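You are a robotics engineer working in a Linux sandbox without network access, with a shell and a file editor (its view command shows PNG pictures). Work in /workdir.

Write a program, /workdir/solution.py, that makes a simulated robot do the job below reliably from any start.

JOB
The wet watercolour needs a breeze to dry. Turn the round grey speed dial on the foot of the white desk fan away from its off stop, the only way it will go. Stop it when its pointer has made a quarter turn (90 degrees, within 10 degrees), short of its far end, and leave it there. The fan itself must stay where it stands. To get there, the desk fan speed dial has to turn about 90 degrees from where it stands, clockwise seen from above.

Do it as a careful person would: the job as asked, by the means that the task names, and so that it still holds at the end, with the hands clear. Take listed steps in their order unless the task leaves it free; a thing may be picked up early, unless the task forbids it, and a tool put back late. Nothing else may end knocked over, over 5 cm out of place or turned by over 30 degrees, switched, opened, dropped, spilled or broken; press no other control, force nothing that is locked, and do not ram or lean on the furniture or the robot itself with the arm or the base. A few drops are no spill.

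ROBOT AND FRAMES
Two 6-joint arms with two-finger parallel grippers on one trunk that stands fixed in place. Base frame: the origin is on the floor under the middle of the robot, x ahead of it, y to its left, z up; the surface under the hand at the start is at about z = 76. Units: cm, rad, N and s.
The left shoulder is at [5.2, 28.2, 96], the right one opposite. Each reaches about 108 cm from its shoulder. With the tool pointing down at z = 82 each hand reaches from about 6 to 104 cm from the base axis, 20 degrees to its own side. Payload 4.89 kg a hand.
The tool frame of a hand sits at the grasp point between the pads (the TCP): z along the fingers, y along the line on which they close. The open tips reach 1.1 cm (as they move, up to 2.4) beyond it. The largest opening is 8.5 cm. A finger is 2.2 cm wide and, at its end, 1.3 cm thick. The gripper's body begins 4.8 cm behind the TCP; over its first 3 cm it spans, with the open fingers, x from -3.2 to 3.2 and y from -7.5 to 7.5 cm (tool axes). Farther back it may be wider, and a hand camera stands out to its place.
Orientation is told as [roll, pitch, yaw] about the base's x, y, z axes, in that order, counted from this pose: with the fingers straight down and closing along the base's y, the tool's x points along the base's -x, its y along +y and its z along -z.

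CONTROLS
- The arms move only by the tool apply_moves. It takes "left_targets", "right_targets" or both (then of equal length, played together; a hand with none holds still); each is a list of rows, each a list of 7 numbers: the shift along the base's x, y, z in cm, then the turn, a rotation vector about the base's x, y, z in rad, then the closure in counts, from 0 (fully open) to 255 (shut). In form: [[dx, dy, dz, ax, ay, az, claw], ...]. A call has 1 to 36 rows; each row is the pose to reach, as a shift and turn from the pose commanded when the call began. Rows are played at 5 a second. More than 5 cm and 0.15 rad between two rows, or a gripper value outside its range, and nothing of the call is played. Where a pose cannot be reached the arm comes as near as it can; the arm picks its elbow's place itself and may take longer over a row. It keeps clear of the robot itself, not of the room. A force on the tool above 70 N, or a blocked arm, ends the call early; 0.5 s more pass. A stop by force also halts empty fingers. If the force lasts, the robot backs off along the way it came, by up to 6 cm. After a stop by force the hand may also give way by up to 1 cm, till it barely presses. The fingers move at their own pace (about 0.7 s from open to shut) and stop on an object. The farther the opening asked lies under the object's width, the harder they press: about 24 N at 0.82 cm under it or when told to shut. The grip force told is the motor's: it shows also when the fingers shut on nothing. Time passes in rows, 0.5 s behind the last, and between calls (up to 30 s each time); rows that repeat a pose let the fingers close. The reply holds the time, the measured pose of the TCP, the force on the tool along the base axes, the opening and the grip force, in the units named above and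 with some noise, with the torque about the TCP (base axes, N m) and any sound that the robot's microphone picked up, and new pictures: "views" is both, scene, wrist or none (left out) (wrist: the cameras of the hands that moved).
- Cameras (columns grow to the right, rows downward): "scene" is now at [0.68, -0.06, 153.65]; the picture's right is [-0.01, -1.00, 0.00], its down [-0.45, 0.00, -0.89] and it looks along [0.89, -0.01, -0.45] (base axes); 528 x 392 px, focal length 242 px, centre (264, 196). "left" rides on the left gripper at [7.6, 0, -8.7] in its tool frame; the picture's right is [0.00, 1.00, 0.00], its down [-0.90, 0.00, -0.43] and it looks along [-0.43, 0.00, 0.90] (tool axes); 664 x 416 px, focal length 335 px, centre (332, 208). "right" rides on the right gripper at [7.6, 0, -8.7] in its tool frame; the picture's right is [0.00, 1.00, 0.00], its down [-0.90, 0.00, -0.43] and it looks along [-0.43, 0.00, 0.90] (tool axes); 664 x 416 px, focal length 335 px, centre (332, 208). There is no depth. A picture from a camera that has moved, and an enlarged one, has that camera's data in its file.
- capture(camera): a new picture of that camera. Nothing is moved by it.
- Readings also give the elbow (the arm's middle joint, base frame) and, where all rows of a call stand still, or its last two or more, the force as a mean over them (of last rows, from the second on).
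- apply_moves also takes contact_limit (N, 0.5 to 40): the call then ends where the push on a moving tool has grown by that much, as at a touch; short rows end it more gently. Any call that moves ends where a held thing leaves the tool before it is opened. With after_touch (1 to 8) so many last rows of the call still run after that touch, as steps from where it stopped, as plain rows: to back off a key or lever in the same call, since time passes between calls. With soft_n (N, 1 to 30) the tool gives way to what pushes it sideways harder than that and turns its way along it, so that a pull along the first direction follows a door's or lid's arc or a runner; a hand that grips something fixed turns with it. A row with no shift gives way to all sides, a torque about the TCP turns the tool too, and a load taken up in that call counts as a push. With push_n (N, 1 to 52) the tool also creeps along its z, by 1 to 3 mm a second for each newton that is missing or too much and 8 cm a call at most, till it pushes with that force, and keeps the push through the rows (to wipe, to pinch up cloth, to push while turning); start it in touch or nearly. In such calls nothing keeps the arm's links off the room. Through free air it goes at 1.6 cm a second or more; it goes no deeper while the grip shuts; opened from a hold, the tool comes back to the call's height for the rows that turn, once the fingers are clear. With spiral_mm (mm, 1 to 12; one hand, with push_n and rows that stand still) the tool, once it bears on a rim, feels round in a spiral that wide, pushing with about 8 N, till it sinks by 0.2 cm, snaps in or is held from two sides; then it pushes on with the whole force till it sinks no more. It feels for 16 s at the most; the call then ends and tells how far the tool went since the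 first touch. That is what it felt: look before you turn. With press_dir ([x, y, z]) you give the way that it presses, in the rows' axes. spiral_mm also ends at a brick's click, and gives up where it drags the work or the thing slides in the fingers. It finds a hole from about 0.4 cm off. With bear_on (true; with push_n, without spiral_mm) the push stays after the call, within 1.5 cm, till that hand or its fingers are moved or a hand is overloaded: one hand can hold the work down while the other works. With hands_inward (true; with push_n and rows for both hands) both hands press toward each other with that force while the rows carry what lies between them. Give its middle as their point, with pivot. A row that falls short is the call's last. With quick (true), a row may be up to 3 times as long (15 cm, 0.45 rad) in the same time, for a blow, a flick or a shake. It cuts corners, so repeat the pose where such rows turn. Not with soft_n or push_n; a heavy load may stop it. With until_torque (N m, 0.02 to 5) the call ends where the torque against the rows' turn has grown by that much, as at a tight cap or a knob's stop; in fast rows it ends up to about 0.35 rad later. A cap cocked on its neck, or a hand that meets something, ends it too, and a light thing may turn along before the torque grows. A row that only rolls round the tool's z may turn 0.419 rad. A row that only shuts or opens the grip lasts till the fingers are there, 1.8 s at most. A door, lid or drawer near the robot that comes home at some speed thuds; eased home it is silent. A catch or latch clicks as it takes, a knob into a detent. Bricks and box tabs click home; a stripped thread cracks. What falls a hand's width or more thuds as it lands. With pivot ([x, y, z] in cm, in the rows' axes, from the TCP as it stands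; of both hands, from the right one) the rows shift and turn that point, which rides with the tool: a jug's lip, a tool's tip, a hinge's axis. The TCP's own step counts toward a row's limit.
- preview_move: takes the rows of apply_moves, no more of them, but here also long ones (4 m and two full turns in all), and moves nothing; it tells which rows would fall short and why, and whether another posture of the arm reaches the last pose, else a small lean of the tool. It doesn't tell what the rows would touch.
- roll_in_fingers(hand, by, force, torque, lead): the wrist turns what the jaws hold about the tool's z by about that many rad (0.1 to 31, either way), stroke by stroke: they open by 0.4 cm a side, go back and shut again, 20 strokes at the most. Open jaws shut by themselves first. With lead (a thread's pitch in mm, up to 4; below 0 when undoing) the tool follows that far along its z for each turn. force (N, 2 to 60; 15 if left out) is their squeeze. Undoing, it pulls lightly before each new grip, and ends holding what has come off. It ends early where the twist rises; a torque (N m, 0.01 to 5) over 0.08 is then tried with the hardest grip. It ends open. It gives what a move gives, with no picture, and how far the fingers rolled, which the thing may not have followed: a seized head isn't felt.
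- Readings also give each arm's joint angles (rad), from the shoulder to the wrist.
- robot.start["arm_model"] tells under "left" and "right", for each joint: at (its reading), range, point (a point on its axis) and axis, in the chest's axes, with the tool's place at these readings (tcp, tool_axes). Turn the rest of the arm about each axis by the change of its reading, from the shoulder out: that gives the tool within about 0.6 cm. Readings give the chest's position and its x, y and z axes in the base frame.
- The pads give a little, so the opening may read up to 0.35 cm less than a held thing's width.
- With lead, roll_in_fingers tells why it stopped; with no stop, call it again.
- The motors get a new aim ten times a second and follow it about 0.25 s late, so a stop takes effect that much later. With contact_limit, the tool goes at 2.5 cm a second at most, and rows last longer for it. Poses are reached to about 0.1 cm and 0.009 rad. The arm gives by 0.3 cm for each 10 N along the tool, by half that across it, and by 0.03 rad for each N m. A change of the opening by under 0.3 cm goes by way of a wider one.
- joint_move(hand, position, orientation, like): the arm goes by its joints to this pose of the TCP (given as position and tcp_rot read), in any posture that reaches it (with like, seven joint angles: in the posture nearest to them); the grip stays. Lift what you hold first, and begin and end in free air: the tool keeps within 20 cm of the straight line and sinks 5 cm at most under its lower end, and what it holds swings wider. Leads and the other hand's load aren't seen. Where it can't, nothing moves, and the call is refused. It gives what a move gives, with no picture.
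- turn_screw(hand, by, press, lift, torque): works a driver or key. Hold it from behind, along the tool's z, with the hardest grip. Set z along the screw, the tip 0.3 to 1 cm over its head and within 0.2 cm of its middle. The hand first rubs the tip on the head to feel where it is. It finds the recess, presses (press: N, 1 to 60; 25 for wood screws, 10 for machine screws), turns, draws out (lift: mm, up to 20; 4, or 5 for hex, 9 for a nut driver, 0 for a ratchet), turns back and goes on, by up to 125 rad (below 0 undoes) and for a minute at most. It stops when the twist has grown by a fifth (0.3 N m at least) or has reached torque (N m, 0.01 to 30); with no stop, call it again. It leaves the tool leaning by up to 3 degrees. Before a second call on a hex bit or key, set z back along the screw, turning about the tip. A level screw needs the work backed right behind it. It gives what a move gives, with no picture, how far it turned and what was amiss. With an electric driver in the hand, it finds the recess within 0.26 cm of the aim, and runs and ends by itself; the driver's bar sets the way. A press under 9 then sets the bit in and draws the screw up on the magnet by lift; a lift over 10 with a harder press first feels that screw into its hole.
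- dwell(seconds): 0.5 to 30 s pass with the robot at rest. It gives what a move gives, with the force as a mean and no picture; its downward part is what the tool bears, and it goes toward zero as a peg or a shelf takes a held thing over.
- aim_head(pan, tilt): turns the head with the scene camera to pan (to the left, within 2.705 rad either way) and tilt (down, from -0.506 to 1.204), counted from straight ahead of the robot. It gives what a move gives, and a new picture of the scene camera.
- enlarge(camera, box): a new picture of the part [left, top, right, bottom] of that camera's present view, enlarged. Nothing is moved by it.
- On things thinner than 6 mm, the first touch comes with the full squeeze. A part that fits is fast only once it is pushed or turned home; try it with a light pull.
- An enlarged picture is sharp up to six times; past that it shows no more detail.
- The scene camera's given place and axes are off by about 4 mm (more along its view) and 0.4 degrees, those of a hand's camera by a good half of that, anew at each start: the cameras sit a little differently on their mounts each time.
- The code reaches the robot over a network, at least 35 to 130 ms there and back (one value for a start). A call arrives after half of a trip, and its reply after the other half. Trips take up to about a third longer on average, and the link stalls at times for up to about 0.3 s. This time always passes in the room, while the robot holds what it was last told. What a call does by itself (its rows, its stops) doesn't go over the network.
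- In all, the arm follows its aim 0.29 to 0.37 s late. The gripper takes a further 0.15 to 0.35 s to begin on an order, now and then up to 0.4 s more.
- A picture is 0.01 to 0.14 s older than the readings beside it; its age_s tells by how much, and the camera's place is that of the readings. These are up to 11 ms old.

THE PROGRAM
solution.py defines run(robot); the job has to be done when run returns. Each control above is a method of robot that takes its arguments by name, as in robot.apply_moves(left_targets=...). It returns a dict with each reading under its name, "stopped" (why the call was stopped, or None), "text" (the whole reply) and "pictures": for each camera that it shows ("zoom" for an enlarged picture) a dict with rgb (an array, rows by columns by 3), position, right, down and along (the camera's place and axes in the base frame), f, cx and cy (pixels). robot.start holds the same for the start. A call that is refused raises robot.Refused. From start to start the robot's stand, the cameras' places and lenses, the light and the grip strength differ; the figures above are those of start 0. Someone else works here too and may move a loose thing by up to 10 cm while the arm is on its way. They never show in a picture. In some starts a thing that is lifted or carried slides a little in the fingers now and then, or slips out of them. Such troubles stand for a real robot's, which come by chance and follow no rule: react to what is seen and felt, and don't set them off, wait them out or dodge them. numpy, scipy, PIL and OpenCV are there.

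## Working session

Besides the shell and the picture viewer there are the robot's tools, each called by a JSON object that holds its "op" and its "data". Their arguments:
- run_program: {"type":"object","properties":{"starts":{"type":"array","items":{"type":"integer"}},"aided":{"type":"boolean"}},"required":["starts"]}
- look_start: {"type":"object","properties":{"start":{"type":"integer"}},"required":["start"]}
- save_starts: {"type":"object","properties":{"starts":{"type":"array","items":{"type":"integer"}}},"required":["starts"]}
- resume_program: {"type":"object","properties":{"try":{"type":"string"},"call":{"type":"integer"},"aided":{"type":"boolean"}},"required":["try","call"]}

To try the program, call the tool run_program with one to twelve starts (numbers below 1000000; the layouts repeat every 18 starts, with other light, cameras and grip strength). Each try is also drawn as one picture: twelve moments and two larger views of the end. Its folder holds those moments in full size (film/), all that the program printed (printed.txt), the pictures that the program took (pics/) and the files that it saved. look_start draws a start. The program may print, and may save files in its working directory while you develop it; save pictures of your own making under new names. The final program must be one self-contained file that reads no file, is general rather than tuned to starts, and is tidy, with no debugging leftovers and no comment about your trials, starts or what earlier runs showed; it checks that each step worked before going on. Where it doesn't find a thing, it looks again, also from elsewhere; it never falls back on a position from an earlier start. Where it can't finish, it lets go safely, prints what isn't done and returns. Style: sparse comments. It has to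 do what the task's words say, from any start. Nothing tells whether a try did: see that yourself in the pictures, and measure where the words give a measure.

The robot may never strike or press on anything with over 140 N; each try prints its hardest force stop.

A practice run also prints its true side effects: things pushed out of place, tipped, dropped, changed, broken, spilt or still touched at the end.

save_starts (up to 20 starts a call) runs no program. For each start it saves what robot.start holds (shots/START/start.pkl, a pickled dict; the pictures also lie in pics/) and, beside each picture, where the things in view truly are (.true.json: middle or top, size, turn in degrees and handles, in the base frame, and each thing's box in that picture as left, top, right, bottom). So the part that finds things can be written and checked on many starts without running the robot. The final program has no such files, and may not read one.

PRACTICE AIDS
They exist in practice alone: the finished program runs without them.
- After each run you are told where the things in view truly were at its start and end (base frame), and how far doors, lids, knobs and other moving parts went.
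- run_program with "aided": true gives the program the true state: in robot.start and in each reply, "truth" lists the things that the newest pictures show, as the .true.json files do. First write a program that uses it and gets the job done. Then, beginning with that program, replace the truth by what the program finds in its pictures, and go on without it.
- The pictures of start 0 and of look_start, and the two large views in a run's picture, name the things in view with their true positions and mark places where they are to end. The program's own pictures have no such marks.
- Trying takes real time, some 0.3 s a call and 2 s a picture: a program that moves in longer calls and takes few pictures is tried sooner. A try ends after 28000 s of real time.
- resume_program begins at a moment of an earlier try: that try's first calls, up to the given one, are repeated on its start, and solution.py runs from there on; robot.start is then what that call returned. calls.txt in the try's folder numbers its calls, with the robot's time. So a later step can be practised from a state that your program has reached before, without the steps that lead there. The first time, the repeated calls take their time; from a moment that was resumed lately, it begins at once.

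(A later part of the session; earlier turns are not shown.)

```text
truly, at the end (base frame, cm): desk fan speed dial middle [86.8, -0.1, 80.7], turned to 85.8 degrees (shut 0.0, open 120.0); desk fan vanes middle [88.3, -0.1, 97.2], turned to 42676.8 degrees (shut 0.0, open 180.0); desk fan middle [93.4, 0.0, 91.9], turned -90.0 degrees; graphite pencil middle [71.2, -2.0, 76.4], turned -178.0 degrees; eraser middle [72.5, 11.0, 76.6], turned -20.0 degrees; watercolour block middle [61.5, -1.5, 76.5], turned -93.0 degrees; yellow pen cap middle [68.1, -16.0, 76.7], turned -92.0 degrees; green pen cap middle [68.7, -19.2, 76.7], turned -91.0 degrees; yellow brush pen middle [63.0, -16.1, 76.6], turned -92.0 degrees; blue pen cap middle [68.1, -22.2, 76.7], turned -94.0 degrees; green brush pen middle [63.6, -19.3, 76.6], turned -91.0 degrees; blue brush pen middle [63.0, -22.1, 76.6], turned -94.0 degrees; black pen cap middle [68.7, -25.3, 76.7], turned -94.0 degrees; black brush pen middle [63.6, -25.1, 76.6], turned -94.0 degrees; desk fan cord middle [102.6, -11.4, 77.5]; desk fan plug middle [105.7, -17.0, 86.0], turned -90.0 degrees
truly, parts that move: desk fan speed dial turns from 0 (shut) to 120 (open) degrees: 0 at the start, 0 to 85.8 on the way, 85.8 at the end; desk fan vanes turns from 0 (shut) to 180 (open) degrees: 0 at the start, 0 to 42676.8 on the way, 42676.8 at the end; supply box lid turns from 0 (shut) to 125 (open) degrees: -0 at the start, -0 to -0 on the way, -0 at the end
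e), ('anes', [88.3, 0.0, 97.2], 10122.8), ('cord', [102.6, -11.4, 77.5], None), ('plug', [105.7, -17.0, 86.0], None)]
 23.6 err [-0.02  0.03  0.01] [-0.19  0.11 -0.13] F [-0.6, -0.5, 0.1] T [-0.03, -0.02, 0.0] w 4.72 0.1 None [] [('dial', [86.8, 0.0, 80.7], 44.7), ('anes', [88.3, 0.0, 97.2], 14939.3), (' fan', [93.4, 0.0, 91.9], None), ('cord', [102.6, -11.4, 77.5], None), ('plug', [105.7, -17.0, 86.0], None)]
 25.5 err [ 0.04 -0.05  0.04] [-0.14  0.19  0.17] F [0.2, -0.6, -0.2] T [-0.03, 0.0, 0.02] w 4.72 0.1 None [] [('dial', [86.8, 0.0, 80.7], 44.7), (' fan', [93.4, 0.0, 91.9], None), ('anes', [88.3, 0.0, 97.2], 19755.4), ('cord', [102.6, -11.4, 77.5], None), ('plug', [105.7, -17.0, 86.0], None)]
 29.2 err [ 0.   -0.03  0.  ] [-0.14  0.19 -0.  ] F [0.3, -0.5, 0.1] T [0.0, -0.02, 0.01] w 4.72 0.1 None [] [('dial', [86.8, 0.0, 80.7], 44.7), (' fan', [93.4, 0.0, 91.9], None), ('anes', [88.3, 0.0, 97.2], 29109.6), ('cord', [102.6, -11.4, 77.5], None), ('plug', [105.7, -17.0, 86.0], None)]
 31.1 err [-0.01 -0.02  0.01] [-0.1   0.08 -0.  ] F [0.2, 0.3, 0.4] T [0.19, -0.09, 0.0] w 3.14 40.7 None [] [('dial', [86.8, 0.0, 80.7], 44.9), (' fan', [93.4, 0.0, 91.9], None), ('anes', [88.3, 0.0, 97.2], 33925.0), ('cord', [102.6, -11.4, 77.5], None), ('plug', [105.7, -17.0, 86.0], None)]
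 34.0 err [-0.06 -0.06  0.01] [ 0.04 -0.26 -0.25] F [-3.1, 0.7, 0.4] T [0.01, 0.16, 0.03] w 3.14 40.8 None ['heard: click'] [('dial', [86.8, -0.1, 80.7], 85.6), (' fan', [93.4, 0.0, 91.9], None), ('anes', [88.3, -0.1, 97.2], 41003.9), ('cord', [102.6, -11.4, 77.5], None), ('plug', [105.7, -17.0, 86.0], None)]
 36.0 err [-0.02 -0.02  0.05] [ 0.04 -0.26 -0.25] F [-0.5, -0.4, -0.6] T [0.03, -0.01, 0.03] w 4.63 0.2 None [] [('dial', [86.8, -0.1, 80.7], 85.8), (' fan', [93.4, 0.0, 91.9], None), ('anes', [88.3, -0.1, 97.2], 42592.3), ('cord', [102.6, -11.4, 77.5], None), ('plug', [105.7, -17.0, 86.0], None)]
 37.9 err [-0.01 -0.02 -0.03] [ 0.04 -0.26 -0.25] F [-0.3, -0.6, 0.4] T [-0.05, 0.0, -0.01] w 4.63 0.2 None [] [('dial', [86.8, -0.1, 80.7], 85.8), (' fan', [93.4, 0.0, 91.9], None), ('anes', [88.3, -0.1, 97.2], 42676.8), ('cord', [102.6, -11.4, 77.5], None), ('plug', [105.7, -17.0, 86.0], None)]
 39.8 err [-0.07  0.04  0.09] [ 0.09 -0.18 -0.05] F [0.4, -1.1, -0.2] T [0.0, 0.0, 0.02] w 4.63 0.0 None [] [('dial', [86.8, -0.1, 80.7], 85.8), ('anes', [88.3, -0.1, 97.2], 42676.8), (' fan', [93.4, 0.0, 91.9], None), ('cord', [102.6, -11.4, 77.5], None), ('plug', [105.7, -17.0, 86.0], None)]

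start 4: the program ran to its end; ended at 42 s after 30 calls; force stops 0; side effects: none; picture: runs/007_start4/film.png
truly, at the start (base frame, cm): desk fan speed dial middle [91.8, 5.0, 80.7], turned to 0.0 degrees (shut 0.0, open 120.0); blue brush pen middle [68.0, -17.1, 76.6], turned -94.0 degrees; green brush pen middle [68.6, -14.3, 76.6], turned -91.0 degrees; black brush pen middle [68.6, -20.1, 76.6], turned -94.0 degrees; yellow brush pen middle [68.0, -11.1, 76.6], turned -92.0 degrees; blue pen cap middle [73.1, -17.2, 76.7], turned -94.0 degrees; green pen cap middle [73.7, -14.2, 76.7], turned -91.0 degrees; black pen cap middle [73.7, -20.3, 76.7], turned -94.0 degrees; yellow pen cap middle [73.1, -11.1, 76.7], turned -92.0 degrees; watercolour block middle [66.5, 3.5, 76.5], turned -93.0 degrees; red brush pen middle [61.1, -41.3, 76.5], turned -156.0 degrees; eraser middle [77.5, 16.0, 76.6], turned -20.0 degrees; stained paper towel middle [71.3, -35.2, 76.4]
truly, at the end (base frame, cm): desk fan speed dial middle [91.8, 5.0, 80.7], turned to 88.3 degrees (shut 0.0, open 120.0); desk fan vanes middle [93.3, 5.0, 97.2], turned to 44491.8 degrees (shut 0.0, open 180.0); desk fan middle [98.4, 5.0, 91.9], turned -90.0 degrees; graphite pencil middle [76.2, 3.0, 76.4], turned -178.0 degrees; eraser middle [77.5, 16.0, 76.6], turned -20.0 degrees; watercolour block middle [66.5, 3.5, 76.5], turned -93.0 degrees; yellow pen cap middle [73.1, -11.1, 76.7], turned -92.0 degrees; green pen cap middle [73.7, -14.2, 76.7], turned -91.0 degrees; yellow brush pen middle [68.0, -11.1, 76.6], turned -92.0 degrees; blue pen cap middle [73.1, -17.2, 76.7], turned -94.0 degrees; green brush pen middle [68.6, -14.3, 76.6], turned -91.0 degrees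; blue brush pen middle [68.0, -17.1, 76.6], turned -94.0 degrees; black pen cap middle [73.7, -20.3, 76.7], turned -94.0 degrees; black brush pen middle [68.6, -20.1, 76.6], turned -94.0 degrees; desk fan cord middle [107.6, -6.5, 77.5]; desk fan plug middle [110.7, -12.0, 86.0], turned -90.0 degrees
truly, parts that move: desk fan speed dial turns from 0 (shut) to 120 (open) degrees: 0 at the start, 0 to 88.3 on the way, 88.3 at the end; desk fan vanes turns from 0 (shut) to 180 (open) degrees: 0 at the start, 0 to 44491.8 on the way, 44491.8 at the end; supply box lid turns from 0 (shut) to 125 (open) degrees: -0 at the start, -0 to -0 on the way, -0 at the end
(' fan', [98.4, 5.0, 91.9], None), ('anes', [93.3, 5.0, 97.2], 10854.1), ('cord', [107.6, -6.5, 77.5], None), ('plug', [110.7, -12.0, 86.0], None)]
 25.2 err [0.06 0.   0.03] [0.19 0.11 0.02] F [0.6, 0.1, -0.3] T [0.0, -0.04, 0.0] w 4.72 0.0 None [] [('dial', [91.8, 5.0, 80.7], 45.0), ('anes', [93.3, 5.0, 97.2], 15973.1), (' fan', [98.4, 5.0, 91.9], None), ('cord', [107.6, -6.5, 77.5], None), ('plug', [110.7, -12.0, 86.0], None)]
 27.3 err [ 0.08  0.06 -0.1 ] [0.12 0.05 0.15] F [0.2, -0.2, 0.1] T [0.01, -0.01, 0.01] w 4.72 0.1 None [] [('dial', [91.8, 5.0, 80.7], 45.0), (' fan', [98.4, 5.0, 91.9], None), ('anes', [93.3, 5.0, 97.2], 21217.9), ('cord', [107.6, -6.5, 77.5], None), ('plug', [110.7, -12.0, 86.0], None)]
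 31.1 err [-0.1   0.06  0.07] [0.02 0.13 0.05] F [0.4, 0.2, 0.3] T [0.0, -0.01, -0.03] w 4.72 0.1 None [] [('dial', [91.8, 5.0, 80.7], 45.0), (' fan', [98.4, 5.0, 91.9], None), ('anes', [93.3, 5.0, 97.2], 30874.5), ('cord', [107.6, -6.5, 77.5], None), ('plug', [110.7, -12.0, 86.0], None)]
 33.2 err [-0.07 -0.03  0.07] [-0.04  0.1  -0.04] F [2.7, -2.5, 0.1] T [-0.07, -0.23, -0.05] w 3.1 23.7 None [] [('dial', [91.8, 5.0, 80.7], 45.1), (' fan', [98.4, 5.0, 91.9], None), ('anes', [93.3, 5.0, 97.2], 36017.5), ('cord', [107.6, -6.5, 77.5], None), ('plug', [110.7, -12.0, 86.0], None)]
 36.1 err [-0.07  0.02  0.09] [ 0.05 -0.15  0.07] F [-0.1, -0.3, 2.6] T [0.18, 0.02, 0.03] w 3.1 24.1 None ['heard: click'] [('dial', [91.8, 5.0, 80.7], 88.3), (' fan', [98.4, 5.0, 91.9], None), ('anes', [93.3, 5.0, 97.2], 43198.1), ('cord', [107.6, -6.5, 77.5], None), ('plug', [110.7, -12.0, 86.0], None)]
 38.1 err [-0.08 -0.   -0.02] [ 0.05 -0.15  0.07] F [0.2, 0.0, -0.8] T [-0.01, -0.02, -0.02] w 4.69 0.1 None [] [('dial', [91.8, 5.0, 80.7], 88.3), (' fan', [98.4, 5.0, 91.9], None), ('anes', [93.3, 5.0, 97.2], 44428.8), ('cord', [107.6, -6.5, 77.5], None), ('plug', [110.7, -12.0, 86.0], None)]
 40.0 err [-0.11  0.02 -0.07] [ 0.05 -0.15  0.07] F [0.4, -1.1, 0.8] T [-0.01, 0.01, 0.02] w 4.69 0.1 None [] [('dial', [91.8, 5.0, 80.7], 88.3), (' fan', [98.4, 5.0, 91.9], None), ('anes', [93.3, 5.0, 97.2], 44491.8), ('cord', [107.6, -6.5, 77.5], None), ('plug', [110.7, -12.0, 86.0], None)]
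 42.1 err [ 0.01 -0.06  0.02] [0.09 0.11 0.01] F [0.5, -0.1, 1.0] T [-0.04, 0.01, 0.02] w 4.69 0.0 None [] [('dial', [91.8, 5.0, 80.7], 88.3), ('anes', [93.3, 5.0, 97.2], 44491.8), (' fan', [98.4, 5.0, 91.9], None), ('cord', [107.6, -6.5, 77.5], None), ('plug', [110.7, -12.0, 86.0], None)]

start 5: the program ran to its end; ended at 42 s after 30 calls; force stops 0; side effects: none; picture: runs/007_start5/film.png
truly, at the start (base frame, cm): desk fan speed dial middle [91.8, 0.0, 80.7], turned to 0.0 degrees (shut 0.0, open 120.0); black brush pen middle [68.6, -25.1, 76.6], turned -94.0 degrees; blue brush pen middle [68.0, -22.1, 76.6], turned -94.0 degrees; red brush pen middle [61.1, -46.3, 76.5], turned -156.0 degrees; green brush pen middle [68.6, -19.3, 76.6], turned -91.0 degrees; yellow brush pen middle [68.0, -16.1, 76.6], turned -92.0 degrees; stained paper towel middle [71.3, -40.2, 76.4]; black pen cap middle [73.7, -25.3, 76.7], turned -94.0 degrees; blue pen cap middle [73.1, -22.2, 76.7], turned -94.0 degrees; brown brush pen middle [61.1, -51.6, 76.5], turned -153.0 degrees; green pen cap middle [73.7, -19.2, 76.7], turned -91.0 degrees; yellow pen cap middle [73.1, -16.1, 76.7], turned -92.0 degrees; set square middle [86.2, -39.3, 78.5], turned -87.0 degrees; watercolour block middle [66.5, -1.5, 76.5], turned -93.0 degrees; sketchbook middle [69.5, -58.2, 76.4], turned -87.0 degrees; supply box lid middle [88.4, -30.5, 78.1], turned to -0.0 degrees (shut 0.0, open 125.0)
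truly, at the end (base frame, cm): desk fan speed dial middle [91.8, 0.0, 80.7], turned to 95.0 degrees (shut 0.0, open 120.0); desk fan vanes middle [93.3, 0.0, 97.2], turned to 44189.3 degrees (shut 0.0, open 180.0); desk fan middle [98.4, 0.0, 91.9], turned -90.0 degrees; graphite pencil middle [76.2, -2.0, 76.4], turned -178.0 degrees; eraser middle [77.5, 11.0, 76.6], turned -20.0 degrees; watercolour block middle [66.5, -1.5, 76.5], turned -93.0 degrees; yellow pen cap middle [73.1, -16.1, 76.7], turned -92.0 degrees; green pen cap middle [73.7, -19.2, 76.7], turned -91.0 degrees; yellow brush pen middle [68.0, -16.1, 76.6], turned -92.0 degrees; blue pen cap middle [73.1, -22.2, 76.7], turned -94.0 degrees; green brush pen middle [68.6, -19.3, 76.6], turned -91.0 degrees; blue brush pen middle [68.0, -22.1, 76.6], turned -94.0 degrees; black pen cap middle [73.7, -25.3, 76.7], turned -94.0 degrees; black brush pen middle [68.6, -25.1, 76.6], turned -94.0 degrees; desk fan cord middle [107.6, -11.5, 77.5]; red brush pen middle [61.1, -46.3, 76.5], turned -156.0 degrees
truly, parts that move: desk fan speed dial turns from 0 (shut) to 120 (open) degrees: 0 at the start, 0 to 95 on the way, 95 at the end; supply box lid turns from 0 (shut) to 125 (open) degrees: -0 at the start, -0 to -0 on the way, -0 at the end; desk fan vanes turns from 0 (shut) to 180 (open) degrees: 0 at the start, 0 to 44189.3 on the way, 44189.3 at the end
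4.64 0.0 None [] [('dial', [91.8, 0.0, 80.7], 48.5), (' fan', [98.4, 0.0, 91.9], None), ('anes', [93.3, 0.0, 97.2], 11459.3), ('cord', [107.6, -11.5, 77.5], None), ('plug', [110.7, -17.0, 86.0], None)]
 25.4 err [-0.03  0.01  0.03] [-0.09  0.11  0.05] F [-0.3, 0.4, -0.7] T [0.0, -0.01, -0.01] w 4.64 0.1 None [] [('dial', [91.8, 0.0, 80.7], 48.5), ('anes', [93.3, 0.0, 97.2], 16578.3), (' fan', [98.4, 0.0, 91.9], None), ('cord', [107.6, -11.5, 77.5], None)]
 27.4 err [ 0.04  0.01 -0.05] [-0.09 -0.04  0.08] F [0.2, 0.3, 0.3] T [0.0, -0.02, 0.01] w 4.64 0.2 None [] [('dial', [91.8, 0.0, 80.7], 48.6), (' fan', [98.4, 0.0, 91.9], None), ('anes', [93.3, 0.0, 97.2], 21722.2), ('cord', [107.6, -11.5, 77.5], None), ('plug', [110.7, -17.0, 86.0], None)]
 31.3 err [-0.02  0.03 -0.01] [-0.07 -0.1   0.02] F [0.1, 0.6, -0.5] T [0.0, -0.03, 0.05] w 4.64 0.1 None [] [('dial', [91.8, 0.0, 80.7], 48.7), (' fan', [98.4, 0.0, 91.9], None), ('anes', [93.3, 0.0, 97.2], 31429.1), ('cord', [107.6, -11.5, 77.5], None), ('plug', [110.7, -17.0, 86.0], None)]
 33.3 err [-0.02 -0.01 -0.02] [-0.07 -0.1   0.02] F [2.4, -2.6, 0.6] T [0.03, -0.16, -0.05] w 3.14 34.9 None [] [('dial', [91.8, 0.0, 80.7], 48.8), (' fan', [98.4, 0.0, 91.9], None), ('anes', [93.3, 0.0, 97.2], 36521.7), ('cord', [107.6, -11.5, 77.5], None), ('plug', [110.7, -17.0, 86.0], None)]
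 36.2 err [-0.03  0.   -0.02] [ 0.21 -0.09  0.11] F [0.6, -1.5, 1.2] T [0.21, 0.04, 0.0] w 3.14 35.2 None ['heard: click'] [('dial', [91.8, 0.0, 80.7], 95.0), (' fan', [98.4, 0.0, 91.9], None), ('anes', [93.3, 0.0, 97.2], 43278.8), ('cord', [107.6, -11.5, 77.5], None), ('plug', [110.7, -17.0, 86.0], None)]
 38.1 err [-0.03 -0.01 -0.02] [ 0.21 -0.09  0.11] F [-0.5, 0.1, 0.5] T [0.04, 0.03, 0.01] w 4.67 0.1 None [] [('dial', [91.8, 0.0, 80.7], 95.0), (' fan', [98.4, 0.0, 91.9], None), ('anes', [93.3, 0.0, 97.2], 44156.8), ('cord', [107.6, -11.5, 77.5], None), ('plug', [110.7, -17.0, 86.0], None)]
 40.0 err [-0.08 -0.04  0.  ] [ 0.21 -0.09  0.11] F [0.5, -0.6, -0.6] T [-0.01, 0.02, -0.03] w 4.67 0.2 None [] [('dial', [91.8, 0.0, 80.7], 95.0), (' fan', [98.4, 0.0, 91.9], None), ('anes', [93.3, 0.0, 97.2], 44189.3), ('cord', [107.6, -11.5, 77.5], None), ('plug', [110.7, -17.0, 86.0], None)]
 42.1 err [-0.03  0.05  0.01] [ 0.   -0.24  0.  ] F [0.1, 0.0, -0.1] T [-0.03, 0.03, 0.02] w 4.67 0.1 None [] [('dial', [91.8, 0.0, 80.7], 95.0), ('anes', [93.3, 0.0, 97.2], 44189.3), (' fan', [98.4, 0.0, 91.9], None), ('cord', [107.6, -11.5, 77.5], None)]

start 6: the program ran to its end; ended at 40 s after 30 calls; force stops 0; side effects: none; picture: runs/007_start6/film.png
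truly, at the start (base frame, cm): desk fan speed dial middle [86.8, 0.0, 80.7], turned to 0.0 degrees (shut 0.0, open 120.0); black brush pen middle [63.6, -25.1, 76.6], turned -94.0 degrees; blue brush pen middle [63.0, -22.1, 76.6], turned -94.0 degrees; green brush pen middle [63.6, -19.3, 76.6], turned -91.0 degrees; yellow brush pen middle [63.0, -16.1, 76.6], turned -92.0 degrees; blue pen cap middle [68.1, -22.2, 76.7], turned -94.0 degrees; black pen cap middle [68.7, -25.3, 76.7], turned -94.0 degrees; red brush pen middle [56.1, -46.3, 76.5], turned -156.0 degrees; green pen cap middle [68.7, -19.2, 76.7], turned -91.0 degrees; yellow pen cap middle [68.1, -16.1, 76.7], turned -92.0 degrees; stained paper towel middle [66.3, -40.2, 76.4]; eraser middle [72.5, 11.0, 76.6], turned -20.0 degrees; brown brush pen middle [56.1, -51.6, 76.5], turned -153.0 degrees; watercolour block middle [61.5, -1.5, 76.5], turned -93.0 degrees; desk fan vanes middle [88.3, 0.0, 97.2], turned to 0.0 degrees (shut 0.0, open 180.0); set square middle [81.2, -39.3, 78.5], turned -87.0 degrees
truly, at the end (base frame, cm): desk fan speed dial middle [86.8, -0.1, 80.7], turned to 92.5 degrees (shut 0.0, open 120.0); desk fan vanes middle [88.3, -0.1, 97.2], turned to 42021.4 degrees (shut 0.0, open 180.0); desk fan middle [93.4, 0.0, 91.9], turned -90.0 degrees; graphite pencil middle [71.2, -2.0, 76.4], turned -178.0 degrees; eraser middle [72.5, 11.0, 76.6], turned -20.0 degrees; watercolour block middle [61.5, -1.5, 76.5], turned -93.0 degrees; yellow pen cap middle [68.1, -16.1, 76.7], turned -92.0 degrees; green pen cap middle [68.7, -19.2, 76.7], turned -91.0 degrees; yellow brush pen middle [63.0, -16.1, 76.6], turned -92.0 degrees; blue pen cap middle [68.1, -22.2, 76.7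], turned -94.0 degrees; green brush pen middle [63.6, -19.3, 76.6], turned -91.0 degrees; blue brush pen middle [63.0, -22.1, 76.6], turned -94.0 degrees; black pen cap middle [68.7, -25.3, 76.7], turned -94.0 degrees; black brush pen middle [63.6, -25.1, 76.6], turned -94.0 degrees; desk fan cord middle [102.6, -11.5, 77.5]; desk fan plug middle [105.7, -17.0, 86.0], turned -90.0 degrees
truly, parts that move: desk fan speed dial turns from 0 (shut) to 120 (open) degrees: 0 at the start, 0 to 92.6 on the way, 92.5 at the end; desk fan vanes turns from 0 (shut) to 180 (open) degrees: 0 at the start, 0 to 42021.4 on the way, 42021.4 at the end; supply box lid turns from 0 (shut) to 125 (open) degrees: -0 at the start, -0 to -0 on the way, -0 at the end
, 91.9], None), ('anes', [88.3, -0.1, 97.2], 11358.6), ('cord', [102.6, -11.5, 77.5], None), ('plug', [105.7, -17.0, 86.0], None)]
 24.3 err [-0.01 -0.06  0.05] [ 0.09 -0.07 -0.16] F [-0.1, 0.0, 0.9] T [0.04, 0.03, 0.02] w 4.7 0.1 None [] [('dial', [86.8, -0.1, 80.7], 60.3), ('anes', [88.3, -0.1, 97.2], 16175.0), (' fan', [93.4, 0.0, 91.9], None), ('cord', [102.6, -11.5, 77.5], None), ('plug', [105.7, -17.0, 86.0], None)]
 26.0 err [0.02 0.06 0.  ] [-0.13 -0.04 -0.19] F [0.0, -0.1, 0.2] T [-0.01, 0.02, -0.01] w 4.7 0.1 None [] [('dial', [86.8, -0.1, 80.7], 60.2), (' fan', [93.4, 0.0, 91.9], None), ('anes', [88.3, -0.1, 97.2], 20486.8), ('cord', [102.6, -11.5, 77.5], None), ('plug', [105.7, -17.0, 86.0], None)]
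 29.7 err [ 0.   -0.02  0.03] [-0.09 -0.15 -0.19] F [-0.4, 0.0, -0.5] T [0.01, 0.0, 0.02] w 4.7 0.0 None [] [('dial', [86.8, -0.1, 80.7], 60.2), (' fan', [93.4, 0.0, 91.9], None), ('anes', [88.3, -0.1, 97.2], 29840.9), ('cord', [102.6, -11.5, 77.5], None), ('plug', [105.7, -17.0, 86.0], None)]
 31.6 err [-0.01  0.02  0.02] [-0.03 -0.13 -0.1 ] F [0.1, 1.5, 0.9] T [0.06, -0.13, 0.06] w 3.12 27.3 None [] [('dial', [86.8, -0.1, 80.7], 61.3), (' fan', [93.4, 0.0, 91.9], None), ('anes', [88.3, -0.1, 97.2], 34656.3), ('cord', [102.6, -11.5, 77.5], None), ('plug', [105.7, -17.0, 86.0], None)]
 34.4 err [-0.01  0.01  0.01] [ 0.19 -0.18  0.22] F [0.0, 0.4, 0.6] T [-0.06, -0.02, -0.04] w 3.12 28.1 None [] [('dial', [86.8, -0.1, 80.7], 92.6), (' fan', [93.4, 0.0, 91.9], None), ('anes', [88.3, -0.1, 97.2], 41155.2), ('cord', [102.6, -11.5, 77.5], None), ('plug', [105.7, -17.0, 86.0], None)]
 36.3 err [-0.01  0.01  0.01] [ 0.19 -0.18  0.22] F [0.0, 0.6, 0.2] T [-0.02, 0.0, -0.02] w 4.66 0.0 None [] [('dial', [86.8, -0.1, 80.7], 92.5), (' fan', [93.4, 0.0, 91.9], None), ('anes', [88.3, -0.1, 97.2], 41985.9), ('cord', [102.6, -11.5, 77.5], None), ('plug', [105.7, -17.0, 86.0], None)]
 38.1 err [-0.05  0.02 -0.07] [ 0.16 -0.29  0.22] F [0.7, 0.0, -0.5] T [0.02, -0.03, 0.0] w 4.66 0.1 None [] [('dial', [86.8, -0.1, 80.7], 92.5), (' fan', [93.4, 0.0, 91.9], None), ('anes', [88.3, -0.1, 97.2], 42021.4), ('cord', [102.6, -11.5, 77.5], None), ('plug', [105.7, -17.0, 86.0], None)]
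 39.8 err [ 0.   -0.03 -0.  ] [ 0.    0.11 -0.  ] F [-0.2, -0.6, -0.3] T [0.0, 0.03, 0.03] w 4.66 0.0 None [] [('dial', [86.8, -0.1, 80.7], 92.5), ('anes', [88.3, -0.1, 97.2], 42021.4), (' fan', [93.4, 0.0, 91.9], None), ('cord', [102.6, -11.5, 77.5], None), ('plug', [105.7, -17.0, 86.0], None)]

start 7: the program ran to its end; ended at 44 s after 30 calls; force stops 0; side effects: none; picture: runs/007_start7/film.png
truly, at the start (base frame, cm): desk fan speed dial middle [91.8, 5.0, 80.7], turned to 0.0 degrees (shut 0.0, open 120.0); black brush pen middle [68.6, -20.1, 76.6], turned -94.0 degrees; blue brush pen middle [68.0, -17.1, 76.6], turned -94.0 degrees; green brush pen middle [68.6, -14.3, 76.6], turned -91.0 degrees; yellow brush pen middle [68.0, -11.1, 76.6], turned -92.0 degrees; red brush pen middle [61.1, -41.3, 76.5], turned -156.0 degrees; watercolour block middle [66.5, 3.5, 76.5], turned -93.0 degrees
truly, at the end (base frame, cm): desk fan speed dial middle [91.8, 5.0, 80.7], turned to 102.7 degrees (shut 0.0, open 120.0); desk fan vanes middle [93.3, 5.0, 97.2], turned to 72883.7 degrees (shut 0.0, open 180.0); desk fan middle [98.4, 5.0, 91.9], turned -90.0 degrees; graphite pencil middle [76.2, 3.0, 76.4], turned -178.0 degrees; eraser middle [77.5, 16.0, 76.6], turned -20.0 degrees; watercolour block middle [66.5, 3.5, 76.5], turned -93.0 degrees; yellow pen cap middle [73.1, -11.1, 76.7], turned -92.0 degrees; green pen cap middle [73.7, -14.2, 76.7], turned -91.0 degrees; yellow brush pen middle [68.0, -11.1, 76.6], turned -92.0 degrees; blue pen cap middle [73.1, -17.2, 76.7], turned -94.0 degrees; green brush pen middle [68.6, -14.3, 76.6], turned -91.0 degrees; blue brush pen middle [68.0, -17.1, 76.6], turned -94.0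 degrees; black pen cap middle [73.7, -20.3, 76.7], turned -94.0 degrees; black brush pen middle [68.6, -20.1, 76.6], turned -94.0 degrees; desk fan cord middle [107.6, -6.5, 77.5]; desk fan plug middle [110.7, -12.0, 86.0], turned -90.0 degrees
truly, parts that move: desk fan speed dial turns from 0 (shut) to 120 (open) degrees: 0 at the start, 0 to 102.7 on the way, 102.7 at the end; desk fan vanes turns from 0 (shut) to 180 (open) degrees: 0 at the start, 0 to 72883.7 on the way, 72883.7 at the end; supply box lid turns from 0 (shut) to 125 (open) degrees: -0 at the start, -0 to -0 on the way, -0 at the end
60.5), (' fan', [98.4, 5.0, 91.9], None), ('anes', [93.3, 5.0, 97.2], 11862.9), ('cord', [107.6, -6.5, 77.5], None), ('plug', [110.7, -12.0, 86.0], None)]
 26.6 err [-0.07  0.11  0.11] [ 0.09 -0.07  0.07] F [-0.9, -0.6, 0.3] T [0.0, 0.01, 0.01] w 4.71 0.0 None [] [('dial', [91.8, 5.0, 80.7], 60.4), ('anes', [93.3, 5.0, 97.2], 17334.8), (' fan', [98.4, 5.0, 91.9], None), ('cord', [107.6, -6.5, 77.5], None), ('plug', [110.7, -12.0, 86.0], None)]
 28.8 err [-0.07  0.09 -0.08] [-0.05 -0.15  0.01] F [-0.7, -0.1, -0.4] T [-0.01, 0.04, 0.02] w 4.71 0.0 None [] [('dial', [91.8, 5.0, 80.7], 60.4), (' fan', [98.4, 5.0, 91.9], None), ('anes', [93.3, 5.0, 97.2], 22856.9), ('cord', [107.6, -6.5, 77.5], None), ('plug', [110.7, -12.0, 86.0], None)]
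 32.8 err [ 0.04 -0.02 -0.07] [-0.05 -0.15  0.01] F [-0.2, 0.3, 0.4] T [0.01, 0.0, -0.01] w 4.71 0.0 None [] [('dial', [91.8, 5.0, 80.7], 60.3), (' fan', [98.4, 5.0, 91.9], None), ('anes', [93.3, 5.0, 97.2], 32916.6), ('cord', [107.6, -6.5, 77.5], None), ('plug', [110.7, -12.0, 86.0], None)]
 35.0 err [ 0.02 -0.04 -0.05] [-0.05 -0.15  0.01] F [0.0, 0.6, 1.1] T [-0.06, 0.13, 0.02] w 3.14 25.8 None [] [('dial', [91.8, 5.0, 80.7], 60.4), (' fan', [98.4, 5.0, 91.9], None), ('anes', [93.3, 5.0, 97.2], 38437.7), ('cord', [107.6, -6.5, 77.5], None), ('plug', [110.7, -12.0, 86.0], None)]
 38.0 err [ 0.01 -0.07 -0.03] [ 0.24 -0.28  0.09] F [1.7, -3.1, 0.1] T [0.03, -0.01, 0.0] w 3.14 25.4 None [] [('dial', [91.8, 5.0, 80.7], 102.5), (' fan', [98.4, 5.0, 91.9], None), ('anes', [93.3, 5.0, 97.2], 46291.5), ('cord', [107.6, -6.5, 77.5], None), ('plug', [110.7, -12.0, 86.0], None)]
 40.0 err [0.   0.02 0.07] [0.19 0.23 0.1 ] F [0.4, 0.3, -0.1] T [0.02, 0.02, -0.04] w 4.67 0.1 None [] [('dial', [91.8, 5.0, 80.7], 102.7), (' fan', [98.4, 5.0, 91.9], None), ('anes', [93.3, 5.0, 97.2], 54581.5), ('cord', [107.6, -6.5, 77.5], None), ('plug', [110.7, -12.0, 86.0], None)]
 42.0 err [-0.06  0.01 -0.05] [0.19 0.04 0.2 ] F [-0.1, -0.1, 0.1] T [0.0, 0.0, 0.01] w 4.67 0.1 None [] [('dial', [91.8, 5.0, 80.7], 102.7), (' fan', [98.4, 5.0, 91.9], None), ('anes', [93.3, 5.0, 97.2], 62831.3), ('cord', [107.6, -6.5, 77.5], None), ('plug', [110.7, -12.0, 86.0], None)]
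 44.1 err [ 0.04 -0.08  0.1 ] [ 0.14 -0.01  0.04] F [-0.2, 0.0, 0.6] T [-0.01, 0.0, -0.01] w 4.67 0.1 None [] [('dial', [91.8, 5.0, 80.7], 102.7), ('anes', [93.3, 5.0, 97.2], 71920.2), (' fan', [98.4, 5.0, 91.9], None), ('cord', [107.6, -6.5, 77.5], None), ('plug', [110.7, -12.0, 86.0], None)]

start 8: the program ran to its end; ended at 42 s after 30 calls; force stops 0; side effects: none; picture: runs/007_start8/film.png
truly, at the start (base frame, cm): desk fan speed dial middle [91.8, 0.0, 80.7], turned to 0.0 degrees (shut 0.0, open 120.0); black brush pen middle [68.6, -25.1, 76.6], turned -94.0 degrees; blue brush pen middle [68.0, -22.1, 76.6], turned -94.0 degrees; green brush pen middle [68.6, -19.3, 76.6], turned -91.0 degrees; yellow brush pen middle [68.0, -16.1, 76.6], turned -92.0 degrees; blue pen cap middle [73.1, -22.2, 76.7], turned -94.0 degrees; black pen cap middle [73.7, -25.3, 76.7], turned -94.0 degrees; green pen cap middle [73.7, -19.2, 76.7], turned -91.0 degrees; yellow pen cap middle [73.1, -16.1, 76.7], turned -92.0 degrees; stained paper towel middle [71.3, -40.2, 76.4]; red brush pen middle [61.1, -46.3, 76.5], turned -156.0 degrees; set square middle [86.2, -39.3, 78.5], turned -87.0 degrees; watercolour block middle [66.5, -1.5, 76.5], turned -93.0 degrees; brown brush pen middle [61.1, -51.6, 76.5], turned -153.0 degrees; desk fan vanes middle [93.3, 0.0, 97.2], turned to 0.0 degrees (shut 0.0, open 180.0); supply box lid middle [88.4, -30.5, 78.1], turned to -0.0 degrees (shut 0.0, open 125.0)
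truly, at the end (base frame, cm): desk fan speed dial middle [91.8, 0.0, 80.7], turned to 97.1 degrees (shut 0.0, open 120.0); desk fan vanes middle [93.3, 0.0, 97.2], turned to 67655.9 degrees (shut 0.0, open 180.0); desk fan middle [98.4, 0.0, 91.9], turned -90.0 degrees; graphite pencil middle [76.2, -2.0, 76.4], turned -178.0 degrees; eraser middle [77.5, 11.0, 76.6], turned -20.0 degrees; watercolour block middle [66.5, -1.5, 76.5], turned -93.0 degrees; yellow pen cap middle [73.1, -16.1, 76.7], turned -92.0 degrees; green pen cap middle [73.7, -19.2, 76.7], turned -91.0 degrees; yellow brush pen middle [68.0, -16.1, 76.6], turned -92.0 degrees; blue pen cap middle [73.1, -22.2, 76.7], turned -94.0 degrees; green brush pen middle [68.6, -19.3, 76.6], turned -91.0 degrees; blue brush pen middle [68.0, -22.1, 76.6], turned -94.0 degrees; black pen cap middle [73.7, -25.3, 76.7], turned -94.0 degrees; desk fan cord middle [107.6, -11.5, 77.5]; black brush pen middle [68.6, -25.1, 76.6], turned -94.0 degrees; desk fan plug middle [110.7, -17.0, 86.0], turned -90.0 degrees
truly, parts that move: desk fan speed dial turns from 0 (shut) to 120 (open) degrees: 0 at the start, 0 to 97.1 on the way, 97.1 at the end; desk fan vanes turns from 0 (shut) to 180 (open) degrees: 0 at the start, 0 to 67655.9 on the way, 67655.9 at the end; supply box lid turns from 0 (shut) to 125 (open) degrees: -0 at the start, -0 to -0 on the way, -0 at the end
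, 0.0, 91.9], None), ('anes', [93.3, 0.0, 97.2], 11635.8), ('cord', [107.6, -11.5, 77.5], None), ('plug', [110.7, -17.0, 86.0], None)]
 25.3 err [-0.09  0.04  0.12] [-0.   -0.12 -0.  ] F [0.0, -0.8, -0.8] T [0.01, -0.02, -0.03] w 4.72 0.1 None [] [('dial', [91.8, 0.0, 80.7], 60.4), ('anes', [93.3, 0.0, 97.2], 16679.1), (' fan', [98.4, 0.0, 91.9], None), ('cord', [107.6, -11.5, 77.5], None), ('plug', [110.7, -17.0, 86.0], None)]
 27.1 err [-0.18  0.06 -0.04] [-0.1   0.08 -0.09] F [-0.1, 0.4, -0.5] T [0.02, 0.04, 0.01] w 4.72 0.0 None [] [('dial', [91.8, 0.0, 80.7], 60.3), (' fan', [98.4, 0.0, 91.9], None), ('anes', [93.3, 0.0, 97.2], 21268.3), ('cord', [107.6, -11.5, 77.5], None), ('plug', [110.7, -17.0, 86.0], None)]
 30.9 err [-0.01  0.1   0.02] [-0.03  0.11  0.01] F [-0.8, -0.3, -0.6] T [0.0, -0.01, 0.0] w 4.72 0.1 None [] [('dial', [91.8, 0.0, 80.7], 60.2), (' fan', [98.4, 0.0, 91.9], None), ('anes', [93.3, 0.0, 97.2], 30798.8), ('cord', [107.6, -11.5, 77.5], None), ('plug', [110.7, -17.0, 86.0], None)]
 32.9 err [-0.02 -0.02  0.02] [-0.13  0.07 -0.13] F [1.0, -2.4, 0.2] T [-0.25, 0.18, -0.03] w 3.13 43.0 None [] [('dial', [91.8, 0.0, 80.7], 60.5), (' fan', [98.4, 0.0, 91.9], None), ('anes', [93.3, 0.0, 97.2], 35815.8), ('cord', [107.6, -11.5, 77.5], None), ('plug', [110.7, -17.0, 86.0], None)]
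 35.8 err [-0.02 -0.01  0.03] [ 0.01 -0.19 -0.14] F [3.4, -0.4, 0.1] T [0.0, -0.03, -0.01] w 3.13 42.9 None [] [('dial', [91.8, 0.0, 80.7], 97.0), (' fan', [98.4, 0.0, 91.9], None), ('anes', [93.3, 0.0, 97.2], 42874.8), ('cord', [107.6, -11.5, 77.5], None), ('plug', [110.7, -17.0, 86.0], None)]
 37.9 err [-0.14 -0.02  0.06] [ 0.01 -0.19 -0.14] F [0.8, -0.1, 0.0] T [0.0, -0.02, -0.01] w 4.68 0.0 None [] [('dial', [91.8, 0.0, 80.7], 97.1), (' fan', [98.4, 0.0, 91.9], None), ('anes', [93.3, 0.0, 97.2], 51736.6), ('cord', [107.6, -11.5, 77.5], None), ('plug', [110.7, -17.0, 86.0], None)]
 39.8 err [ 0.   -0.06 -0.04] [ 0.01 -0.19 -0.14] F [-0.2, -0.4, -0.2] T [0.05, 0.02, -0.01] w 4.68 0.0 None [] [('dial', [91.8, 0.0, 80.7], 97.1), (' fan', [98.4, 0.0, 91.9], None), ('anes', [93.3, 0.0, 97.2], 59737.5), ('cord', [107.6, -11.5, 77.5], None), ('plug', [110.7, -17.0, 86.0], None)]
 41.6 err [ 0.17 -0.03 -0.05] [-0.19 -0.01  0.16] F [0.3, 0.2, -0.6] T [0.0, -0.03, 0.0] w 4.68 0.0 None [] [('dial', [91.8, 0.0, 80.7], 97.1), ('anes', [93.3, 0.0, 97.2], 67320.7), (' fan', [98.4, 0.0, 91.9], None), ('cord', [107.6, -11.5, 77.5], None), ('plug', [110.7, -17.0, 86.0], None)]

start 9: the program ran to its end; ended at 44 s after 30 calls; force stops 0; side effects: none; picture: runs/007_start9/film.png
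truly, at the start (base frame, cm): desk fan speed dial middle [91.8, 5.0, 80.7], turned to 0.0 degrees (shut 0.0, open 120.0); blue brush pen middle [68.0, -17.1, 76.6], turned -94.0 degrees; yellow brush pen middle [68.0, -11.1, 76.6], turned -92.0 degrees; green brush pen middle [68.6, -14.3, 76.6], turned -91.0 degrees; black brush pen middle [68.6, -20.1, 76.6], turned -94.0 degrees; blue pen cap middle [73.1, -17.2, 76.7], turned -94.0 degrees; yellow pen cap middle [73.1, -11.1, 76.7], turned -92.0 degrees; green pen cap middle [73.7, -14.2, 76.7], turned -91.0 degrees; black pen cap middle [73.7, -20.3, 76.7], turned -94.0 degrees; watercolour block middle [66.5, 3.5, 76.5], turned -93.0 degrees; red brush pen middle [61.1, -41.3, 76.5], turned -156.0 degrees; stained paper towel middle [71.3, -35.2, 76.4]; graphite pencil middle [76.2, 3.0, 76.4], turned -178.0 degrees; eraser middle [77.5, 16.0, 76.6], turned -20.0 degrees; brown brush pen middle [61.1, -46.6, 76.5], turned -153.0 degrees; set square middle [86.2, -34.3, 78.5], turned -87.0 degrees
truly, at the end (base frame, cm): desk fan speed dial middle [91.8, 5.0, 80.7], turned to 84.3 degrees (shut 0.0, open 120.0); desk fan vanes middle [93.3, 5.0, 97.2], turned to 60998.7 degrees (shut 0.0, open 180.0); desk fan middle [98.4, 5.0, 91.9], turned -90.0 degrees; graphite pencil middle [76.2, 3.0, 76.4], turned -178.0 degrees; eraser middle [77.5, 16.0, 76.6], turned -20.0 degrees; watercolour block middle [66.5, 3.5, 76.5], turned -93.0 degrees; yellow pen cap middle [73.1, -11.1, 76.7], turned -92.0 degrees; green pen cap middle [73.7, -14.2, 76.7], turned -91.0 degrees; yellow brush pen middle [68.0, -11.1, 76.6], turned -92.0 degrees; green brush pen middle [68.6, -14.3, 76.6], turned -91.0 degrees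; blue pen cap middle [73.1, -17.2, 76.7], turned -94.0 degrees; blue brush pen middle [68.0, -17.1, 76.6], turned -94.0 degrees; black pen cap middle [73.7, -20.3, 76.7], turned -94.0 degrees; black brush pen middle [68.6, -20.1, 76.6], turned -94.0 degrees; desk fan cord middle [107.6, -6.5, 77.5]; desk fan plug middle [110.7, -12.0, 86.0], turned -90.0 degrees
truly, parts that move: desk fan speed dial turns from 0 (shut) to 120 (open) degrees: 0 at the start, 0 to 84.3 on the way, 84.3 at the end; desk fan vanes turns from 0 (shut) to 180 (open) degrees: 0 at the start, 0 to 60998.7 on the way, 60998.7 at the end; supply box lid turns from 0 (shut) to 125 (open) degrees: -0 at the start, -0 to -0 on the way, -0 at the end
, 5.0, 91.9], None), ('anes', [93.3, 5.0, 97.2], 11156.7), ('cord', [107.6, -6.5, 77.5], None), ('plug', [110.7, -12.0, 86.0], None)]
 26.1 err [-0.02 -0.02 -0.03] [-0.   -0.01 -0.17] F [-0.2, -0.1, -0.8] T [-0.01, 0.0, 0.0] w 4.74 0.0 None [] [('dial', [91.8, 5.0, 80.7], 44.8), ('anes', [93.3, 5.0, 97.2], 16553.1), (' fan', [98.4, 5.0, 91.9], None), ('cord', [107.6, -6.5, 77.5], None), ('plug', [110.7, -12.0, 86.0], None)]
 28.2 err [-0.03 -0.05  0.01] [-0.1   0.08 -0.01] F [-0.4, -0.6, 0.1] T [0.0, 0.02, 0.04] w 4.74 0.0 None [] [('dial', [91.8, 5.0, 80.7], 44.8), (' fan', [98.4, 5.0, 91.9], None), ('anes', [93.3, 5.0, 97.2], 21999.5), ('cord', [107.6, -6.5, 77.5], None), ('plug', [110.7, -12.0, 86.0], None)]
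 32.2 err [-0.01 -0.03 -0.04] [-0.04  0.1  -0.03] F [-0.1, 0.1, 1.0] T [0.0, -0.02, 0.0] w 4.74 0.0 None [] [('dial', [91.8, 5.0, 80.7], 44.8), (' fan', [98.4, 5.0, 91.9], None), ('anes', [93.3, 5.0, 97.2], 31958.5), ('cord', [107.6, -6.5, 77.5], None), ('plug', [110.7, -12.0, 86.0], None)]
 34.4 err [-0.01 -0.04 -0.04] [-0.04  0.1  -0.03] F [-0.6, -0.6, 0.6] T [0.06, 0.23, 0.04] w 3.14 33.1 None [] [('dial', [91.8, 5.0, 80.7], 44.7), (' fan', [98.4, 5.0, 91.9], None), ('anes', [93.3, 5.0, 97.2], 37404.1), ('cord', [107.6, -6.5, 77.5], None), ('plug', [110.7, -12.0, 86.0], None)]
 37.4 err [-0.04 -0.04 -0.03] [ 0.18 -0.37 -0.06] F [0.8, -4.0, 0.0] T [-0.04, 0.0, 0.0] w 3.14 33.0 None ['heard: click'] [('dial', [91.8, 5.0, 80.7], 84.1), (' fan', [98.4, 5.0, 91.9], None), ('anes', [93.3, 5.0, 97.2], 44992.1), ('cord', [107.6, -6.5, 77.5], None), ('plug', [110.7, -12.0, 86.0], None)]
 39.4 err [-0.05  0.09 -0.03] [ 0.22 -0.27 -0.06] F [0.2, 0.0, 0.3] T [0.03, -0.04, 0.01] w 4.67 0.0 None [] [('dial', [91.8, 5.0, 80.7], 84.3), (' fan', [98.4, 5.0, 91.9], None), ('anes', [93.3, 5.0, 97.2], 50033.7), ('cord', [107.6, -6.5, 77.5], None), ('plug', [110.7, -12.0, 86.0], None)]
 41.4 err [-0.06 -0.02 -0.13] [ 0.13  0.07 -0.06] F [-0.9, 0.4, -0.4] T [-0.02, -0.02, 0.0] w 4.67 0.0 None [] [('dial', [91.8, 5.0, 80.7], 84.3), (' fan', [98.4, 5.0, 91.9], None), ('anes', [93.3, 5.0, 97.2], 55125.6), ('cord', [107.6, -6.5, 77.5], None), ('plug', [110.7, -12.0, 86.0], None)]
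 43.5 err [-0.08  0.   -0.1 ] [ 0.19 -0.01  0.25] F [-1.1, -0.5, -0.5] T [-0.03, -0.03, 0.04] w 4.67 0.1 None [] [('dial', [91.8, 5.0, 80.7], 84.3), ('anes', [93.3, 5.0, 97.2], 60545.0), (' fan', [98.4, 5.0, 91.9], None), ('cord', [107.6, -6.5, 77.5], None), ('plug', [110.7, -12.0, 86.0], None)]

start 10: the program ran to its end; ended at 44 s after 30 calls; force stops 0; side effects: none; picture: runs/007_start10/film.png
truly, at the start (base frame, cm): desk fan speed dial middle [91.8, 0.0, 80.7], turned to 0.0 degrees (shut 0.0, open 120.0); blue brush pen middle [68.0, -22.1, 76.6], turned -94.0 degrees; black brush pen middle [68.6, -25.1, 76.6], turned -94.0 degrees; green brush pen middle [68.6, -19.3, 76.6], turned -91.0 degrees; yellow brush pen middle [68.0, -16.1, 76.6], turned -92.0 degrees; red brush pen middle [61.1, -46.3, 76.5], turned -156.0 degrees; blue pen cap middle [73.1, -22.2, 76.7], turned -94.0 degrees; black pen cap middle [73.7, -25.3, 76.7], turned -94.0 degrees; eraser middle [77.5, 11.0, 76.6], turned -20.0 degrees; green pen cap middle [73.7, -19.2, 76.7], turned -91.0 degrees; yellow pen cap middle [73.1, -16.1, 76.7], turned -92.0 degrees; stained paper towel middle [71.3, -40.2, 76.4]; brown brush pen middle [61.1, -51.6, 76.5], turned -153.0 degrees; watercolour block middle [66.5, -1.5, 76.5], turned -93.0 degrees; desk fan vanes middle [93.3, 0.0, 97.2], turned to 0.0 degrees (shut 0.0, open 180.0)
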